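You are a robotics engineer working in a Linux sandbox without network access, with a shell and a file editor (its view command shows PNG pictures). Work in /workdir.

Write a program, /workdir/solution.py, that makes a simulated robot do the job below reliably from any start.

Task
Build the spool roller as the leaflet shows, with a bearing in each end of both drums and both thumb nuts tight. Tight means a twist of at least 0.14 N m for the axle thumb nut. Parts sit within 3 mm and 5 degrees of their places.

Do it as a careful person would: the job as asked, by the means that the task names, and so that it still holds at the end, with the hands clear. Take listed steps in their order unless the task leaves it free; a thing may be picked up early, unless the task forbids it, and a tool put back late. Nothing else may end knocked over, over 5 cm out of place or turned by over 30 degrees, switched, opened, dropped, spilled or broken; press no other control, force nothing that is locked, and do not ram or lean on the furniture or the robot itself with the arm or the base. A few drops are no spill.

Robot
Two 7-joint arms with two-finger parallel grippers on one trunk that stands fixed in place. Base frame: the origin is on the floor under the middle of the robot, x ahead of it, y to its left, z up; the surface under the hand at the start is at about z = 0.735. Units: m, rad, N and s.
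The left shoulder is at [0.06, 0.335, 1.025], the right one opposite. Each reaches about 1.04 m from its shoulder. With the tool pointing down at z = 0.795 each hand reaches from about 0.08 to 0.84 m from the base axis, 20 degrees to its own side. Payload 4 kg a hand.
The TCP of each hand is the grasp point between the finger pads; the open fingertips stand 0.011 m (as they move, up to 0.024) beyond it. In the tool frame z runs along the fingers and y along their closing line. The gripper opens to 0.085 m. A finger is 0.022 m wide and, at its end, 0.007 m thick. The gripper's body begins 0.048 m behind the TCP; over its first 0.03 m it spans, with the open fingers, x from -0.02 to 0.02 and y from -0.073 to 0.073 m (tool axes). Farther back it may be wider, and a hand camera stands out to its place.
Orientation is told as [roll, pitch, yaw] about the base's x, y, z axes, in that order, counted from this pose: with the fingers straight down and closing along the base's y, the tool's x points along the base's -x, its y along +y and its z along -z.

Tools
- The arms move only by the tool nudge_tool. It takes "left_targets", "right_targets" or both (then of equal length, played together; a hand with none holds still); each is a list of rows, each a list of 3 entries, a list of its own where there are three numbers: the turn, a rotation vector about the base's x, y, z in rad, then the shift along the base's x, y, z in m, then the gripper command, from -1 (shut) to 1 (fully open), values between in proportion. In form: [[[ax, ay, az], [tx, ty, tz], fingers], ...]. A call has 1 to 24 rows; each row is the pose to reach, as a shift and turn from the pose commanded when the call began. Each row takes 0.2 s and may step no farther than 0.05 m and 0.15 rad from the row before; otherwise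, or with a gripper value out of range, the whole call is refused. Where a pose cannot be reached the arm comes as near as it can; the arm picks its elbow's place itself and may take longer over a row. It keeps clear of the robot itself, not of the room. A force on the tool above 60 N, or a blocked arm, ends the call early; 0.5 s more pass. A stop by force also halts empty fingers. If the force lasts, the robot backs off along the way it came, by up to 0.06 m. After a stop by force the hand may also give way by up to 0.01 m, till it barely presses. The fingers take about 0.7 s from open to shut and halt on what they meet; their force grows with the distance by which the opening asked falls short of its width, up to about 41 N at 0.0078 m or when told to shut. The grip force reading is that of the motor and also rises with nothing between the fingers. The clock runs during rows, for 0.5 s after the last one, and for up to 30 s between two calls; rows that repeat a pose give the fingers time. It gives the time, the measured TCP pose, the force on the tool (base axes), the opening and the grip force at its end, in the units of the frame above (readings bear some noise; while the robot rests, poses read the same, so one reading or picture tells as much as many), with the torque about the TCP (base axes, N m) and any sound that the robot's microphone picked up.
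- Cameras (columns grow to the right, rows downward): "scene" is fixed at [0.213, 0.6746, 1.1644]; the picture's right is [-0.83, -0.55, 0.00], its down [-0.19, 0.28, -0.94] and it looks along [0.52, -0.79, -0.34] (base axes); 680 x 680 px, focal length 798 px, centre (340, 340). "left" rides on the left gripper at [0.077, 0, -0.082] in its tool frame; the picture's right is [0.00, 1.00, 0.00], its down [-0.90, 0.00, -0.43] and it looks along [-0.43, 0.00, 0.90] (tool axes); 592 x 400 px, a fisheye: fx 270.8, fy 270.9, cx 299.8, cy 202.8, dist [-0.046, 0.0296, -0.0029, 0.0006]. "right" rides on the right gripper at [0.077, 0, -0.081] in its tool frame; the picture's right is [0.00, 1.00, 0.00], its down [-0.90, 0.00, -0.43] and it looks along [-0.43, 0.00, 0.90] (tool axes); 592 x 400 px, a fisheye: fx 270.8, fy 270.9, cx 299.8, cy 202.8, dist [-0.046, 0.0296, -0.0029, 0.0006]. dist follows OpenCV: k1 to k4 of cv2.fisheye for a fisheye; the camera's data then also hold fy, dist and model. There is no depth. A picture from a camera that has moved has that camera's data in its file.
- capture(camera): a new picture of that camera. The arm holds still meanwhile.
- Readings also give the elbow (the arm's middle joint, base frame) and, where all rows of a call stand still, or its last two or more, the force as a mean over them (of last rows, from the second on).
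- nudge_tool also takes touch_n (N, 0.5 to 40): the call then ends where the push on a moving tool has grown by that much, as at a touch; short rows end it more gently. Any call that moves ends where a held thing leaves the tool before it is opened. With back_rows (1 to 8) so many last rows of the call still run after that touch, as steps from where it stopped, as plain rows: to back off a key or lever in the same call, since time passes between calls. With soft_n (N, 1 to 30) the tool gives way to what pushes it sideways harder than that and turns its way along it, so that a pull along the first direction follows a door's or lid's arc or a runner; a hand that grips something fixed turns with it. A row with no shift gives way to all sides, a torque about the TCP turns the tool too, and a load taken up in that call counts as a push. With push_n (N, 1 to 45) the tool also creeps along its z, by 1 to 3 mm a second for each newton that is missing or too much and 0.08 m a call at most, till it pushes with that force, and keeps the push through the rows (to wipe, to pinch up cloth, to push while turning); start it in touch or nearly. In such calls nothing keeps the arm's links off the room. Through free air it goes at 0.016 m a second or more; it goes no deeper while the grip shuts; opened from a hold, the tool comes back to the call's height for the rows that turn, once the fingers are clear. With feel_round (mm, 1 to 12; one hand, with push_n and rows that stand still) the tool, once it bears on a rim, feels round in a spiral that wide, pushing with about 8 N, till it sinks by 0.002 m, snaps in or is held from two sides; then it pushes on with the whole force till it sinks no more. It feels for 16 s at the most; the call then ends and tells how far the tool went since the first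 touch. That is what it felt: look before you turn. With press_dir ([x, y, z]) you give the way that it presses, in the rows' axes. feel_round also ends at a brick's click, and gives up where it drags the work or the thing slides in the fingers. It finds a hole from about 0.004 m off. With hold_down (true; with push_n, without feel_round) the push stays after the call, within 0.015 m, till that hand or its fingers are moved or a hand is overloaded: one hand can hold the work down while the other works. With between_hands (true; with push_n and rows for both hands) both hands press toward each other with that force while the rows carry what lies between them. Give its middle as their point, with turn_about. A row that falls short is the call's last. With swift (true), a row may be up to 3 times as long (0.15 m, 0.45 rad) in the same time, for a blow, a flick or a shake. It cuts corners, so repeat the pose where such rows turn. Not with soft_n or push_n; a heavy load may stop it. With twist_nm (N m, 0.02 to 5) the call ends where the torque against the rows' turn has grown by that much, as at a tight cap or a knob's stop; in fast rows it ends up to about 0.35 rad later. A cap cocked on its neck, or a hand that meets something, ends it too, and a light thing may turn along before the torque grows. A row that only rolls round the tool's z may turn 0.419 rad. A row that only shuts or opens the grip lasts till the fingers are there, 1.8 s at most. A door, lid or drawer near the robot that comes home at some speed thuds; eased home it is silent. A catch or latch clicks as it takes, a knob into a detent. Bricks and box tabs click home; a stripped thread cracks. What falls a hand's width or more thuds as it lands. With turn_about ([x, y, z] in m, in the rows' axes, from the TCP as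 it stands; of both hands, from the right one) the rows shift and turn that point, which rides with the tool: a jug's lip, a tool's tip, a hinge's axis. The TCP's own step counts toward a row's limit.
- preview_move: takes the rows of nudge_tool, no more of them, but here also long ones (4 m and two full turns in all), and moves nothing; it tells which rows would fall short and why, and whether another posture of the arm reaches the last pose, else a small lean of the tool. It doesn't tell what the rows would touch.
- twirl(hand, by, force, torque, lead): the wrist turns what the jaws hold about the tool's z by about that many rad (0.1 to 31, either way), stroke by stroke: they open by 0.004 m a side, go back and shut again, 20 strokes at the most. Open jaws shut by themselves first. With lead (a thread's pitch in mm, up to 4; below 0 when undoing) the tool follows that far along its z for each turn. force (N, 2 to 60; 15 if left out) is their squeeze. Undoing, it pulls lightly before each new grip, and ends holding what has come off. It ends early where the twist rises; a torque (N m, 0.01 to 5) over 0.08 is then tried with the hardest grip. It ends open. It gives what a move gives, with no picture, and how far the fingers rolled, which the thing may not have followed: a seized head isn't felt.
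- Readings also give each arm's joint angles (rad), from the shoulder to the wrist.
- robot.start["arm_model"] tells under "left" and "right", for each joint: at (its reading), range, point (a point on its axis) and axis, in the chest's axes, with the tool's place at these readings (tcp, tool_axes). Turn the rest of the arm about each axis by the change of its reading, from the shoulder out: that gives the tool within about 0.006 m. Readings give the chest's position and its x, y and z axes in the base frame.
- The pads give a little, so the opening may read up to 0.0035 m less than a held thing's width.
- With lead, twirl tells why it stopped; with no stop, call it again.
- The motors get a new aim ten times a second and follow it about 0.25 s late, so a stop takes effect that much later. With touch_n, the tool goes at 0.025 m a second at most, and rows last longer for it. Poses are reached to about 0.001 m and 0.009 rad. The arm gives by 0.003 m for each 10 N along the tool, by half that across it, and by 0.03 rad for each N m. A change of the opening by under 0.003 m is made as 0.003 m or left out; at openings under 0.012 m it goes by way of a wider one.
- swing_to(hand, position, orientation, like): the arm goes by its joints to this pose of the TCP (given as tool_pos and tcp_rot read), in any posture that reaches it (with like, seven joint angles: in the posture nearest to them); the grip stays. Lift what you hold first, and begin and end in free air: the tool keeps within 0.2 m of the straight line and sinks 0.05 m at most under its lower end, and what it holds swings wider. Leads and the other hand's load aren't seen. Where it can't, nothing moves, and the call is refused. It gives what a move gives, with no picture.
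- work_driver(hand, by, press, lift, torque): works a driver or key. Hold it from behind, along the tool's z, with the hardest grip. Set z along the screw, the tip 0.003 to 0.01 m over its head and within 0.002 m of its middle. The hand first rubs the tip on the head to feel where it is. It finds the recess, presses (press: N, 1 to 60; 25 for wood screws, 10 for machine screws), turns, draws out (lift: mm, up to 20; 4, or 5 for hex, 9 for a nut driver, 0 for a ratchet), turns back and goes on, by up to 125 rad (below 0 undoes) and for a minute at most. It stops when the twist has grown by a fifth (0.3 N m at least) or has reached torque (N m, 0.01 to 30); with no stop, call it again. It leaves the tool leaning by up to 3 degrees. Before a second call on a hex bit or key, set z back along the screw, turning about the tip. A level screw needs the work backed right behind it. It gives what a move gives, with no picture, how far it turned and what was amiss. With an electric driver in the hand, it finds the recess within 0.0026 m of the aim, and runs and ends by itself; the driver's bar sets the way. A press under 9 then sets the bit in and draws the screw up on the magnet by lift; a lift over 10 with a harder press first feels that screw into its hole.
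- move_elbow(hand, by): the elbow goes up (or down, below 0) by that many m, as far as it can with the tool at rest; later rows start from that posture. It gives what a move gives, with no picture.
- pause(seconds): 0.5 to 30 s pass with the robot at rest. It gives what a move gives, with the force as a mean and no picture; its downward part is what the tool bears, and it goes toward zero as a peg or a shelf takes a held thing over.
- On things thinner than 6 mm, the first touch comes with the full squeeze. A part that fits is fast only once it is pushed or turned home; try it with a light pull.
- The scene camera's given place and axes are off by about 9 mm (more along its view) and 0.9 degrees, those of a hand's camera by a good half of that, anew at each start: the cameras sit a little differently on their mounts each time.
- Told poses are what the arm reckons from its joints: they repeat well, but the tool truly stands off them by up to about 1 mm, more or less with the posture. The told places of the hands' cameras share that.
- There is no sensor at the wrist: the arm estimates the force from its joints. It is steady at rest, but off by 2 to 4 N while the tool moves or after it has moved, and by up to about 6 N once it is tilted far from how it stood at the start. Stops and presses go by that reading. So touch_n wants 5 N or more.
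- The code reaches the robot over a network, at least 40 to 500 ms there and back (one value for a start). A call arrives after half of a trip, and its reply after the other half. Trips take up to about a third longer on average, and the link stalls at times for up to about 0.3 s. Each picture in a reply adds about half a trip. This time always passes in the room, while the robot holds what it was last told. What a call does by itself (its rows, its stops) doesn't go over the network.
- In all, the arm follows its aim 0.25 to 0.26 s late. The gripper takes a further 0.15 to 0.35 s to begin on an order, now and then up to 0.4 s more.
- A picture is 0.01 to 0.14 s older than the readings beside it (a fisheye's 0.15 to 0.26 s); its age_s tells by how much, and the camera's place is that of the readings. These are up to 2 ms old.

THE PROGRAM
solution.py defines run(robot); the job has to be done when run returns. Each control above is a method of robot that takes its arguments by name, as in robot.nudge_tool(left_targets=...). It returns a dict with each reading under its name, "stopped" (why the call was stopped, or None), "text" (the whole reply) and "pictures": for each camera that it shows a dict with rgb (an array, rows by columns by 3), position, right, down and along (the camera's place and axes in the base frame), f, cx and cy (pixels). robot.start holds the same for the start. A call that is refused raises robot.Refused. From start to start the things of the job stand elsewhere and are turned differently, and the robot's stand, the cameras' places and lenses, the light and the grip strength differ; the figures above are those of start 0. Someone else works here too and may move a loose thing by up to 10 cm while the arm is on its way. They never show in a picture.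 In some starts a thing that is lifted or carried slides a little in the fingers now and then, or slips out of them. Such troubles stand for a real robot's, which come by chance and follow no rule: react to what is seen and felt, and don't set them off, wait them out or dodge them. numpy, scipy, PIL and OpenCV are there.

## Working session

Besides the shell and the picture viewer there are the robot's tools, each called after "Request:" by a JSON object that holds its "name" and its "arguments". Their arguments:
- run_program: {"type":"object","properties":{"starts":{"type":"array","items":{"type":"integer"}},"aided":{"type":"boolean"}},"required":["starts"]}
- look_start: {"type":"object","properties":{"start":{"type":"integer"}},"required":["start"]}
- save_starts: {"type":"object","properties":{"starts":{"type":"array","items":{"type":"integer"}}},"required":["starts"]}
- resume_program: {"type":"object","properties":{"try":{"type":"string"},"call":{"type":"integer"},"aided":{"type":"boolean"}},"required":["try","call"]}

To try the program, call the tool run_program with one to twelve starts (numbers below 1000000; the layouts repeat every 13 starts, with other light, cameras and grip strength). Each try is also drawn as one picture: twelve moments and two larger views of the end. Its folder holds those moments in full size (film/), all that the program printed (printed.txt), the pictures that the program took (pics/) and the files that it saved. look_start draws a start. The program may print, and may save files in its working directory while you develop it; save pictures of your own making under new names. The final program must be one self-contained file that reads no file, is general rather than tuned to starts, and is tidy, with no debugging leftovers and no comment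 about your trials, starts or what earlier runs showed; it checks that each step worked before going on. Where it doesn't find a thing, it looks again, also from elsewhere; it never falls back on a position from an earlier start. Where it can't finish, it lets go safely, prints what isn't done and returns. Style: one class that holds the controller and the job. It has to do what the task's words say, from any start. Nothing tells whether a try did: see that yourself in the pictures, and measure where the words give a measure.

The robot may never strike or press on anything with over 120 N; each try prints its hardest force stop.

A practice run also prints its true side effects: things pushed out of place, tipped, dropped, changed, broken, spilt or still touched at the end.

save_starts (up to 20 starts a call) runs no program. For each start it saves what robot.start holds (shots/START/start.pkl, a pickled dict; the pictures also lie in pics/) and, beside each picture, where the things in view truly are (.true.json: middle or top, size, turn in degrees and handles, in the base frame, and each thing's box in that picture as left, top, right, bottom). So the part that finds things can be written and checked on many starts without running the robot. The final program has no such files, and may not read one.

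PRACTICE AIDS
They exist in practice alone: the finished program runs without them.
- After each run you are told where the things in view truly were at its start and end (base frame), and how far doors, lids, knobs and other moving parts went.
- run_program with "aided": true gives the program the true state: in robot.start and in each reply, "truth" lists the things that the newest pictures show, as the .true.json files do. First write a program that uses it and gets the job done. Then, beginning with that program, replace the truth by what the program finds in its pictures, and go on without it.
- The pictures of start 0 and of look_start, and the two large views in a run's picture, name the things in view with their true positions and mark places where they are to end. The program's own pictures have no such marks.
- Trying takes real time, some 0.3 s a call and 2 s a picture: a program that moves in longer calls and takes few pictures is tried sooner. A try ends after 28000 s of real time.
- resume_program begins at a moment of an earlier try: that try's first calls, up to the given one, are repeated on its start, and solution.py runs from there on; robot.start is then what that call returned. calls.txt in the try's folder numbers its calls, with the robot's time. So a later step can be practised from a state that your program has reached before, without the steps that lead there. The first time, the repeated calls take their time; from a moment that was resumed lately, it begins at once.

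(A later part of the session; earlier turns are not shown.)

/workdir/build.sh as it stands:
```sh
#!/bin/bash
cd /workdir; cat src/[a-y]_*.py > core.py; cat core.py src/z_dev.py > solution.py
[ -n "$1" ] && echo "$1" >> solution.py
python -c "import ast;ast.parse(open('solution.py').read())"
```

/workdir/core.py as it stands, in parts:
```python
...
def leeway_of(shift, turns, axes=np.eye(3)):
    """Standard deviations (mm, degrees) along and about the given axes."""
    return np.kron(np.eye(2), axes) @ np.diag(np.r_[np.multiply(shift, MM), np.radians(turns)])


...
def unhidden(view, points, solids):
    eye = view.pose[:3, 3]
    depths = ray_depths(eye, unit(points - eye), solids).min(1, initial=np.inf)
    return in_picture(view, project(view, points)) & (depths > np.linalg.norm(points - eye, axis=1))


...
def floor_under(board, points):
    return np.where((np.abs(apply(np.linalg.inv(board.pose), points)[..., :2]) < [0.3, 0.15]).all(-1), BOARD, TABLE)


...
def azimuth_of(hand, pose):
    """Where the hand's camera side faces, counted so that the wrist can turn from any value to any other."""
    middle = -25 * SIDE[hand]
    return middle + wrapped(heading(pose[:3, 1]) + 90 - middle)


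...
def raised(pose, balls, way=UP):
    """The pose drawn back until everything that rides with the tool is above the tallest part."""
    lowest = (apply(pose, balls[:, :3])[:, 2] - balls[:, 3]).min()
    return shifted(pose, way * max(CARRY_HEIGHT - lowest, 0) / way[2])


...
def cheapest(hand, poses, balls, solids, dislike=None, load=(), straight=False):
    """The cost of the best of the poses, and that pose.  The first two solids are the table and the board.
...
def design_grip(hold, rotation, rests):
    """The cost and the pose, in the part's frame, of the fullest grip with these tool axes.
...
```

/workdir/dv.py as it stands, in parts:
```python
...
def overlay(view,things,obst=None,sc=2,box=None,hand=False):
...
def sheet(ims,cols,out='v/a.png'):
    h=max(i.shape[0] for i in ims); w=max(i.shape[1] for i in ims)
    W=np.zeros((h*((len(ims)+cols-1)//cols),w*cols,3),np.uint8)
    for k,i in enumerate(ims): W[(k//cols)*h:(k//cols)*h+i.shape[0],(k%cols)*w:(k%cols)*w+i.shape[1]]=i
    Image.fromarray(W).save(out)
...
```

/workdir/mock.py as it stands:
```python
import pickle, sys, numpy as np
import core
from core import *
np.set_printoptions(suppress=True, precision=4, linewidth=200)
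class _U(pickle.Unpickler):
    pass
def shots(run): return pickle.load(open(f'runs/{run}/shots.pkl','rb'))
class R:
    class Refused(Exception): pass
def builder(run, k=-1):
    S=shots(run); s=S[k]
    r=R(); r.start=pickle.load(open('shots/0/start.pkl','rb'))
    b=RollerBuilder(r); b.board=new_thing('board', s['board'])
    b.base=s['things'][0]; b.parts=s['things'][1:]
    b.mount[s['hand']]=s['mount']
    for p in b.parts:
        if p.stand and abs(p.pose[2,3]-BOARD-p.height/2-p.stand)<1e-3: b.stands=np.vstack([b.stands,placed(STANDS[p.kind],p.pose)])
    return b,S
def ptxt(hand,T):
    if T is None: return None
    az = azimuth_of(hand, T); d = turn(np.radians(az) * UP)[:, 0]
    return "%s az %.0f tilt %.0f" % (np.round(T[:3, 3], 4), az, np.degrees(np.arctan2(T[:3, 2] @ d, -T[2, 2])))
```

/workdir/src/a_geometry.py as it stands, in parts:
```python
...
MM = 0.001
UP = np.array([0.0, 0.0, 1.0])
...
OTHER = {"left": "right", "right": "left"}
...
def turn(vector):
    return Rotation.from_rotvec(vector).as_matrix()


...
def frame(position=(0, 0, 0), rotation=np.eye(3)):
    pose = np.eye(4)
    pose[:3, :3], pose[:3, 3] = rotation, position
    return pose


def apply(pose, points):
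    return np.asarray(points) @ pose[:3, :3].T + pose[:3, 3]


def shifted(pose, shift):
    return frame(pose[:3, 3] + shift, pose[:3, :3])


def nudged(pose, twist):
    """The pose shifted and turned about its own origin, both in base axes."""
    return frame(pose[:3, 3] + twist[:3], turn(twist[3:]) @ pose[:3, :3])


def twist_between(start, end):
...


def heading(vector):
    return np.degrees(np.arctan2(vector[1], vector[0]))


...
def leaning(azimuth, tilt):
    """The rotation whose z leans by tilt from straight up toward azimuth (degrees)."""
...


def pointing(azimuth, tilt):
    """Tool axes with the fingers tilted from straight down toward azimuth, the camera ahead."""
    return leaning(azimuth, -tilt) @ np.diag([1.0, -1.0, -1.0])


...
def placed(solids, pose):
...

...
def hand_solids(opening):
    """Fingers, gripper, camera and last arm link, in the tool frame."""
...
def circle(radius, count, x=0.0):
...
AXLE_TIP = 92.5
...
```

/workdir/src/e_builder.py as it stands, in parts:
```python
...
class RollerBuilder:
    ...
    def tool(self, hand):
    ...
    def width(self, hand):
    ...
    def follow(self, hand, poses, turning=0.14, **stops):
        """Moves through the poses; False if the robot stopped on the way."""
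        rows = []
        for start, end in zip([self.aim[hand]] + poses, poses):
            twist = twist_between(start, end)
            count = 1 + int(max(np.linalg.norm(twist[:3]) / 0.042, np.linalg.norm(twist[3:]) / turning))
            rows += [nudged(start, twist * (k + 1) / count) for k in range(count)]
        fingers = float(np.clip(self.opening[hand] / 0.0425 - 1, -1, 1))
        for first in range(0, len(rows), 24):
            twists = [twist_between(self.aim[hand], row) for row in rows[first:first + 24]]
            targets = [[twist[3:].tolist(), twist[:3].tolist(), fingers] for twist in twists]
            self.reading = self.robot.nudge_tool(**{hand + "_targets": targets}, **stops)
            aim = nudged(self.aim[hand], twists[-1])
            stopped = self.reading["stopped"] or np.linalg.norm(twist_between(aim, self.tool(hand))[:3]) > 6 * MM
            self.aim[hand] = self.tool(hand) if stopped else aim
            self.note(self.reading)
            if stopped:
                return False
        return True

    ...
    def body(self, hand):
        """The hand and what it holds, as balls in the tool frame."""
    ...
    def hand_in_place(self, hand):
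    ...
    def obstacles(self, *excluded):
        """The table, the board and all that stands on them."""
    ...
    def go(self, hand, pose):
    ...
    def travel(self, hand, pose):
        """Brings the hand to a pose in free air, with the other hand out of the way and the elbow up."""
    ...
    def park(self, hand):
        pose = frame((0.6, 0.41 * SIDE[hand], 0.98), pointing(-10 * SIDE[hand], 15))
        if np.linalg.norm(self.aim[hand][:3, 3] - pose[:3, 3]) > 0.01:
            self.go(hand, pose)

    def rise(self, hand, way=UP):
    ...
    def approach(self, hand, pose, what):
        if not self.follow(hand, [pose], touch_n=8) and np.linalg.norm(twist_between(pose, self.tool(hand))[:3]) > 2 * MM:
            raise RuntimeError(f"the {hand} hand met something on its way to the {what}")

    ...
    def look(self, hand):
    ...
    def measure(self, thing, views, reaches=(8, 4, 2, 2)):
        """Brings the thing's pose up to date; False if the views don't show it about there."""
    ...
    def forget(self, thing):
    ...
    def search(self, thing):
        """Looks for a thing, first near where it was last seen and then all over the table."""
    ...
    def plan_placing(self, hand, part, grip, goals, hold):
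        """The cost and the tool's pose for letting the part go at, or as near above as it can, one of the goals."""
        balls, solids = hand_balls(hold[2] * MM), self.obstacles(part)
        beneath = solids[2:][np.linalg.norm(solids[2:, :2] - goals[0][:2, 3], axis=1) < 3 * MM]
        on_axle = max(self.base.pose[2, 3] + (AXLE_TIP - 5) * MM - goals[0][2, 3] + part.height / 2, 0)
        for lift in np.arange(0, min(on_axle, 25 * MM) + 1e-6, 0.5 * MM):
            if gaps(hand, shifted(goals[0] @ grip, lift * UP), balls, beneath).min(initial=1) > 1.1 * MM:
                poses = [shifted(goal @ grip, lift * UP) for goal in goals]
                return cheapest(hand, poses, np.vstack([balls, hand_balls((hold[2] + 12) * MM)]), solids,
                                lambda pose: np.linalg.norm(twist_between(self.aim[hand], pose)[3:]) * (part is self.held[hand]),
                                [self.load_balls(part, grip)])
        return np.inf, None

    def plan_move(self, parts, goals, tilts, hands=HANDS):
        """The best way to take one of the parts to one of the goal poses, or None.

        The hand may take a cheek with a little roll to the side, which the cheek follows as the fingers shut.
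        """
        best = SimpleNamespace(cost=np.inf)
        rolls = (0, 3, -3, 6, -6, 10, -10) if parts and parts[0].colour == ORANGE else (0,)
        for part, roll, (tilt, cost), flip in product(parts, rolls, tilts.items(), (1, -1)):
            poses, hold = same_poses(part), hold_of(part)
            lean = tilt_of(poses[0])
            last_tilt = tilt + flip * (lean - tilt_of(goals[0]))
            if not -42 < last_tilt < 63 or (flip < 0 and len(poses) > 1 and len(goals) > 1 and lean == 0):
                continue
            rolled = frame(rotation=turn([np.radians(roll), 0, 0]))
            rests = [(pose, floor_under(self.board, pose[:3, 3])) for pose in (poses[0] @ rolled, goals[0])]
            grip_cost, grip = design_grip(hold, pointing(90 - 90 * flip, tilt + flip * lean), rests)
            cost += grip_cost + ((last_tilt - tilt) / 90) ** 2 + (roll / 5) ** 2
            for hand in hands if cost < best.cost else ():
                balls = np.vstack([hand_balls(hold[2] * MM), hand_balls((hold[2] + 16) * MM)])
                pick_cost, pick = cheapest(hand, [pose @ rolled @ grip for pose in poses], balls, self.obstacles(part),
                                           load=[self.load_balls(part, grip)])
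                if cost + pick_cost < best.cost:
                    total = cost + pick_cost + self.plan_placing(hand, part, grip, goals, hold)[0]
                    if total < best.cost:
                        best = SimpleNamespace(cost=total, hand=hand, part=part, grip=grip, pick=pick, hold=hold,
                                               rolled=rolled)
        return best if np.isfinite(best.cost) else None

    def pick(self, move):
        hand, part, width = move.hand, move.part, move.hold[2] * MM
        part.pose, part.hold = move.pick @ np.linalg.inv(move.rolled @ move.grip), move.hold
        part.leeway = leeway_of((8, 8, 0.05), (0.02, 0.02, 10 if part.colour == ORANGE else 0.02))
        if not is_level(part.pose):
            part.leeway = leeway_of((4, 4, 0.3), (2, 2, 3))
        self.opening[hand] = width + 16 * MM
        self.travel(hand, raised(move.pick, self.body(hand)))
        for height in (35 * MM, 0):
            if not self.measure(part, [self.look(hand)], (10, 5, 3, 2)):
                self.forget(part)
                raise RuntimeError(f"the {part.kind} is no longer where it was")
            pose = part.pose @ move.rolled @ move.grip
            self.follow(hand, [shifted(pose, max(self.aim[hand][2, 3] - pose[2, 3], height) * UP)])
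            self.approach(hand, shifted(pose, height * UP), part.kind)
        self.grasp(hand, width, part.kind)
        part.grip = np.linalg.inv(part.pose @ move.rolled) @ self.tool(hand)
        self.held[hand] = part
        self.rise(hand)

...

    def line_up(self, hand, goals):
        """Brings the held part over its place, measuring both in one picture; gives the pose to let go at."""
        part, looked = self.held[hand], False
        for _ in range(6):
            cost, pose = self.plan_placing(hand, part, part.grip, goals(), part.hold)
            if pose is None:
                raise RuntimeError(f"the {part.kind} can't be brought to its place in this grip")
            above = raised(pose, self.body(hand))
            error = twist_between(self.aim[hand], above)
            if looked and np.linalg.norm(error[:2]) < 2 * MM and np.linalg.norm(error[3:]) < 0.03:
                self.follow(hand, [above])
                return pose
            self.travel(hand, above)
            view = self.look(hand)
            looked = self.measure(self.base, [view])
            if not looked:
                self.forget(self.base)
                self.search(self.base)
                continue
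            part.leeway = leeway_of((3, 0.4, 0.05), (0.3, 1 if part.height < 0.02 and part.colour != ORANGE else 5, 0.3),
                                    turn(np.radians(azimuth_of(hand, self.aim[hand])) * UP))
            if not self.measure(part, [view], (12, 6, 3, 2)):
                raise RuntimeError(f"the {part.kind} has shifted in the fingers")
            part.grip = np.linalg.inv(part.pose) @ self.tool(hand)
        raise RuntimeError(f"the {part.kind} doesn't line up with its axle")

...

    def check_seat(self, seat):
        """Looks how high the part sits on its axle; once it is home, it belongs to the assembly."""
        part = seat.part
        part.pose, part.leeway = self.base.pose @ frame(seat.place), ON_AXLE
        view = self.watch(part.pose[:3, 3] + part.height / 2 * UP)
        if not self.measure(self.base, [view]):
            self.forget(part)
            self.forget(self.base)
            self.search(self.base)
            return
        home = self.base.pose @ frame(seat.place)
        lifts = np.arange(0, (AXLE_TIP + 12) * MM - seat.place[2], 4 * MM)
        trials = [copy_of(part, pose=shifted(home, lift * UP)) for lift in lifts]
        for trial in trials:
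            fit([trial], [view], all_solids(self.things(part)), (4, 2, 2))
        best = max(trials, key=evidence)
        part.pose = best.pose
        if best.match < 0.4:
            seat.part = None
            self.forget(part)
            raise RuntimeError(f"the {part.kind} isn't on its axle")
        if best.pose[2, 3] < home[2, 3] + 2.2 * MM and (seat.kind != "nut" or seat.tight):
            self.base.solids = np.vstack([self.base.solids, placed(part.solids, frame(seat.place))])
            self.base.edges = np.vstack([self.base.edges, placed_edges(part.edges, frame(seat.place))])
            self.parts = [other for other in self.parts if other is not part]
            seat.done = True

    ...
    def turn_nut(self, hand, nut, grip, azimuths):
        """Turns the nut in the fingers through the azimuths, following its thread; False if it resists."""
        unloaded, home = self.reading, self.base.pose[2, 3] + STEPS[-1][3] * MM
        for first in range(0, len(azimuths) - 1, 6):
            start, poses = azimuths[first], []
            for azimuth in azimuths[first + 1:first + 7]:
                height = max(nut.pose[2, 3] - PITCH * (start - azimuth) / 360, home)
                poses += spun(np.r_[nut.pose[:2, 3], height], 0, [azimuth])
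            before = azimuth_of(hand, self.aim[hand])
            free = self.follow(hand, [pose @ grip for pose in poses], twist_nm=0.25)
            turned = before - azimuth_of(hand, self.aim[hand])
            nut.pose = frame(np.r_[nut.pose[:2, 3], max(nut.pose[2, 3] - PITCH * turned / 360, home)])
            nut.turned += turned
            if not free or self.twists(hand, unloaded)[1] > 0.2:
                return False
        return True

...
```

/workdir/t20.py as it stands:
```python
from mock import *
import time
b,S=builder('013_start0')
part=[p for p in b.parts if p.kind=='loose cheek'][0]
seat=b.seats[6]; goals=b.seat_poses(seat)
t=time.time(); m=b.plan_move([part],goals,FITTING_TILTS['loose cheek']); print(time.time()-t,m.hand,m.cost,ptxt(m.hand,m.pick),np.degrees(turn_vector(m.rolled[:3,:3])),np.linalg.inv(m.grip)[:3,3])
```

```bash
cd /workdir && cat > sv.py <<'EOF'
# sv.py run k1 k2 ... [sc=2] [box=x0,y0,x1,y1] [raw=1] [cols=2]
from mock import *
import dv
a=[x for x in sys.argv[2:] if '=' not in x]; o=dict(x.split('=') for x in sys.argv[2:] if '=' in x)
S=shots(sys.argv[1]); box=eval(o['box']) if 'box' in o else None; ims=[]
for k in a:
    s=S[int(k)]
    ims.append(dv.overlay(s['view'],[] if 'raw' in o else s['things'],sc=float(o.get('sc',2)),box=box,hand='hand' in o))
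dv.sheet(ims,int(o.get('cols',2)))
EOF
python sv.py 014_start23 38 41 sc=3 box=170,20,430,330
```

```text
(no output)
```

View /workdir/v/a.png

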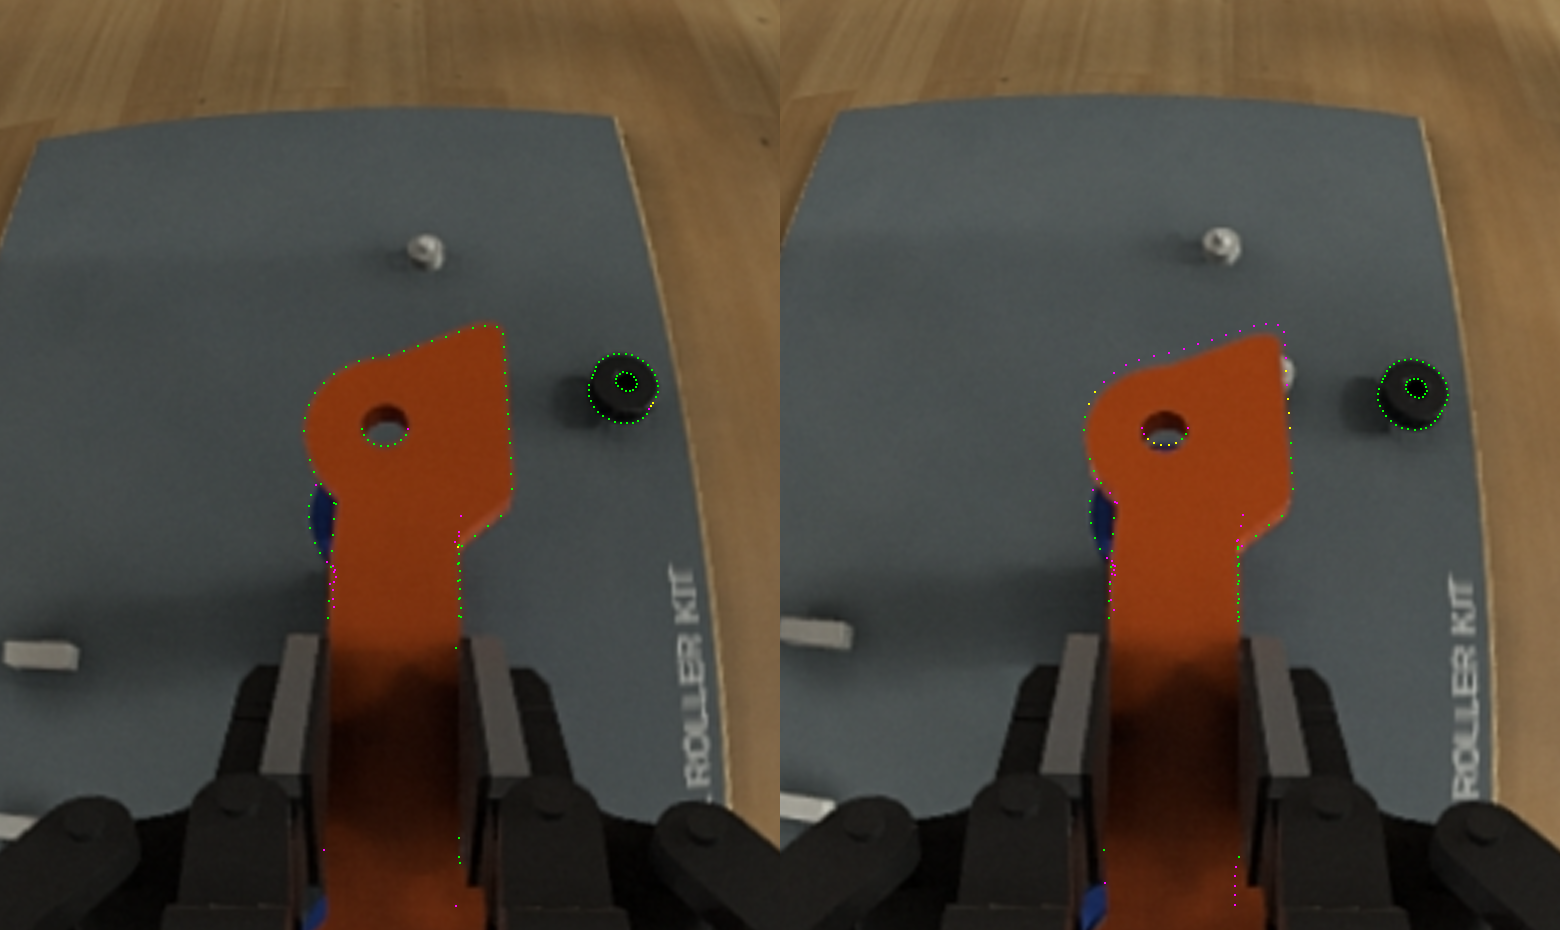

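```bash
cd /workdir && python - <<'EOF'
p='src/e_builder.py'; s=open(p).read()
def rep(a,b,n=1):
    global s
    assert s.count(a)==n,(s.count(a),a)
    s=s.replace(a,b)
rep('''            stopped = self.reading["stopped"] or np.linalg.norm(twist_between(aim, self.tool(hand))[:3]) > 6 * MM
''','''            stopped = self.reading["stopped"] or not near(aim, self.tool(hand), 6 * MM, 0.08)
''')
rep('''        if not self.follow(hand, [pose], touch_n=8) and np.linalg.norm(twist_between(pose, self.tool(hand))[:3]) > 2 * MM:
''','''        if not self.follow(hand, [pose], touch_n=8) and not near(pose, self.tool(hand), 2 * MM):
''')
rep('''        if np.linalg.norm(self.aim[hand][:3, 3] - pose[:3, 3]) > 0.01:
''','''        if not near(pose, self.aim[hand], 10 * MM):
''')
rep('''        beneath = solids[2:][np.linalg.norm(solids[2:, :2] - goals[0][:2, 3], axis=1) < 3 * MM]
''','''        beneath = np.vstack([solids[:2], solids[np.linalg.norm(solids[:, :2] - goals[0][:2, 3], axis=1) < 3 * MM]])
''')
rep('''balls, beneath).min(initial=1) > 1.1 * MM''','''balls, beneath).min() > 1.1 * MM''')
rep('''        """The best way to take one of the parts to one of the goal poses, or None.

        The hand may take a cheek with a little roll to the side, which the cheek follows as the fingers shut.
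        """
''','''        """The best way to take one of the parts to one of the goal poses, or None."""
''')
rep('''(flip < 0 and len(poses) > 1 and len(goals) > 1 and lean == 0)''','''(flip < 0 and len(poses) > 1 and lean == 0)''')
rep('''            rolled = frame(rotation=turn([np.radians(roll), 0, 0]))
            rests = [(pose, floor_under(self.board, pose[:3, 3])) for pose in (poses[0] @ rolled, goals[0])]
            grip_cost, grip = design_grip(hold, pointing(90 - 90 * flip, tilt + flip * lean), rests)
''','''            rotation = turn([np.radians(roll), 0, 0]) @ pointing(90 - 90 * flip, tilt + flip * lean)
            rests = [(pose, floor_under(self.board, pose[:3, 3])) for pose in (poses[0], goals[0])]
            grip_cost, grip = design_grip(hold, rotation, rests)
''')
rep("pose @ rolled @ grip for","pose @ grip for")
rep(''', hold=hold,
                                               rolled=rolled)''',''', hold=hold)''')
rep("np.linalg.inv(move.rolled @ move.grip)","np.linalg.inv(move.grip)")
rep("part.pose @ move.rolled @ move.grip","part.pose @ move.grip")
rep("np.linalg.inv(part.pose @ move.rolled)","np.linalg.inv(part.pose)")
old=s[s.index('    def line_up(self'):s.index('    def check_seat(self')]
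new='''    def fitting_pose(self, hand, goals):
        part = self.held[hand]
        cost, pose = self.plan_placing(hand, part, part.grip, goals, part.hold)
        if pose is None:
            raise RuntimeError(f"the {part.kind} can't be brought to its place in this grip")
        return pose

    def sight(self, hand, above):
        """A look from beside the pose, from where the hand and its load hide least of the roller."""
        def hiddenness(pose):
            view = SimpleNamespace(picture=self.robot.start["pictures"][hand], pose=pose @ self.mount[hand])
            mine = np.vstack([hand_solids(self.width(hand)), placed(part.solids, np.linalg.inv(part.grip))])
            return 10 * (1 - unhidden(view, outline, np.vstack([placed(mine, pose), other])).mean())

        part, other = self.held[hand], self.hand_in_place(OTHER[hand])
        outline = apply(self.base.pose, self.base.edges[::5, :3])
        poses = [above] + [shifted(above, offset) for offset in circle(45 * MM, 8)[0]]
        cost, pose = cheapest(hand, poses, self.body(hand), np.vstack([self.obstacles(), other]), hiddenness)
        self.travel(hand, above if pose is None else pose)
        return self.look(hand)

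    def line_up(self, hand, goals):
        """Measures the held part and the roller in one picture; gives the pose at which to let the part go."""
        part = self.held[hand]
        for _ in range(3):
            view = self.sight(hand, raised(self.fitting_pose(hand, goals()), self.body(hand)))
            if self.measure(self.base, [view]):
                pitch = 1 if part.kind in ("bearing", "nut") else 5
                part.leeway = leeway_of((3, 0.4, 0.05), (0.3, pitch, 0.3), leaning(azimuth_of(hand, self.aim[hand]), 0))
                if not self.measure(part, [view], (12, 6, 3, 2)):
                    raise RuntimeError(f"the {part.kind} has shifted in the fingers")
                part.grip = np.linalg.inv(part.pose) @ self.tool(hand)
                return self.fitting_pose(hand, goals())
            self.forget(self.base)
            self.search(self.base)
        raise RuntimeError("the roller can't be made out")

    def lower_onto_axle(self, hand, seat, goals):
        """Just above the axle's tip, the arm's lag is made up for; a part that lands on the tip is tried again."""
        part = self.held[hand]
        for offset in [np.zeros(3), np.zeros(3), *circle(1.2 * MM, 3)[0]]:
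            pose = shifted(self.line_up(hand, goals), offset)
            self.travel(hand, raised(pose, self.body(hand)))
            tip = apply(self.base.pose, AXLE_TIP * MM * UP)[2] + part.height / 2
            released = (pose @ np.linalg.inv(part.grip))[2, 3]
            poised = shifted(pose, (tip + 4 * MM - released) * UP)
            if self.follow(hand, [poised], touch_n=6):
                lag = twist_between(self.tool(hand), poised) * (1, 1, 0, 1, 1, 1)
                last = nudged(shifted(pose, -3 * MM * UP * (released < goals()[0][2, 3] + 0.2 * MM)), lag)
                self.follow(hand, [nudged(poised, lag), last], touch_n=6)
                if released + 3 * MM < part.pose[2, 3] < tip - 5 * MM:
                    self.follow(hand, [last], touch_n=14)
            if part.pose[2, 3] < released + 3 * MM:
                seat.part = part
                return
            if part.pose[2, 3] > tip + 1 * MM:
                part.grip = np.linalg.inv(shifted(part.pose, (tip - part.pose[2, 3]) * UP)) @ self.tool(hand)
            self.rise(hand)
        raise RuntimeError(f"the {part.kind} doesn't go onto its axle")

'''
s=s.replace(old,new)
open(p,'w').write(s)
p='src/a_geometry.py'; s=open(p).read()
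rep('''def heading(vector):''','''def near(start, end, distance, angle=0.1):
    twist = twist_between(start, end)
    return np.linalg.norm(twist[:3]) < distance and np.linalg.norm(twist[3:]) < angle


def heading(vector):''')
open(p,'w').write(s)
EOF
./build.sh; sed -i 's/,np.degrees(turn_vector(m.rolled\[:3,:3\]))//' t20.py; python t20.py
```

```text
0.31824326515197754 left 3.900991527321616 [0.7885 0.0332 0.7737] az -90 tilt 45 [-0.0016 -0.0018  0.0201]
```

Request:
{"name": "run_program", "arguments": {"starts": [13,23], "aided": true}}

```text
start 13: the program ran to its end; ended at 682 s after 382 calls; force stops 0; side effects: none; picture: runs/015_start13/film.png
truly, at the start (base frame, m): drum bearing middle [0.635, 0.155, 0.756], turned -90.0 degrees; roller drum middle [0.652, 0.312, 0.783], turned 20.0 degrees; drum bearing middle [0.655, 0.215, 0.756], turned -90.0 degrees; drum bearing middle [0.635, -0.115, 0.756], turned -90.0 degrees; roller drum middle [0.782, -0.252, 0.783], turned 103.0 degrees; drum bearing middle [0.655, -0.175, 0.756], turned -90.0 degrees; loose cheek middle [0.786, 0.02, 0.758], turned -90.0 degrees; axle thumb nut middle [0.593, 0.132, 0.753], turned 152.0 degrees; axle thumb nut middle [0.546, -0.079, 0.747], turned -108.0 degrees
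truly, at the end (base frame, m): roller drum middle [0.671, 0.069, 0.791], turned 18.0 degrees; roller drum middle [0.67, -0.03, 0.791], turned 103.0 degrees; loose cheek middle [0.666, 0.019, 0.832], turned -91.0 degrees; axle thumb nut middle [0.671, 0.069, 0.844], turned -60.0 degrees; axle thumb nut middle [0.729, -0.16, 0.753], turned 167.0 degrees
lower bearing 1: in place
lower bearing 2: in place
drum 1: in place
drum 2: in place
upper bearing 1: in place
upper bearing 2: in place
loose cheek: in place
thumb nut 1: in place
thumb nut 2: the right hand finds no clear way
thumb nut 2: the right hand finds no clear way
thumb nut 2: the right hand finds no clear way
thumb nut 2: the right hand finds no clear way
thumb nut 2: the right hand finds no clear way
thumb nut 2: the right hand finds no clear way
thumb nut 2: the right hand finds no clear way
thumb nut 2: the right hand finds no clear way
gave up on the thumb nut 2
Not done: thumb nut 2

start 23: the program ran to its end; ended at 1770 s after 1047 calls; force stops 0; side effects: none; picture: runs/015_start23/film.png
truly, at the start (base frame, m): drum bearing middle [0.635, 0.155, 0.756], turned -90.0 degrees; roller drum middle [0.723, 0.305, 0.783], turned -168.0 degrees; drum bearing middle [0.655, 0.215, 0.756], turned -90.0 degrees; drum bearing middle [0.635, -0.115, 0.756], turned -90.0 degrees; roller drum middle [0.682, -0.231, 0.783], turned -74.0 degrees; drum bearing middle [0.655, -0.175, 0.756], turned -90.0 degrees; loose cheek middle [0.786, 0.02, 0.758], turned -90.0 degrees; axle thumb nut middle [0.736, 0.125, 0.753], turned 102.0 degrees; axle thumb nut middle [0.584, -0.108, 0.753], turned 162.0 degrees; axle cheek middle [0.666, 0.02, 0.794], turned -90.0 degrees
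truly, at the end (base frame, m): roller drum middle [0.674, 0.069, 0.791], turned -174.0 degrees; roller drum middle [0.669, -0.03, 0.791], turned -65.0 degrees; loose cheek middle [0.667, 0.02, 0.832], turned -93.0 degrees; axle thumb nut middle [0.731, 0.139, 0.758], turned 75.0 degrees; axle thumb nut middle [0.674, 0.069, 0.844], turned -32.0 degrees
lower bearing 1: in place
lower bearing 2: the left hand was stopped on its way
lower bearing 2: the left hand was stopped on its way
lower bearing 2: in place
drum 1: the left hand is held back
drum 1: in place
drum 2: in place
upper bearing 1: in place
upper bearing 2: in place
loose cheek: in place
thumb nut 1: in place
thumb nut 2: the nut slipped out of the left hand
thumb nut 2: no grip brings a nut to its place
thumb nut 2: no grip brings a nut to its place
thumb nut 2: the nut slipped out of the left hand
thumb nut 2: the nut slipped out of the left hand
thumb nut 2: the nut slipped out of the left hand
thumb nut 2: no grip brings a nut to its place
thumb nut 2: no grip brings a nut to its place
gave up on the thumb nut 2
Not done: thumb nut 2
```

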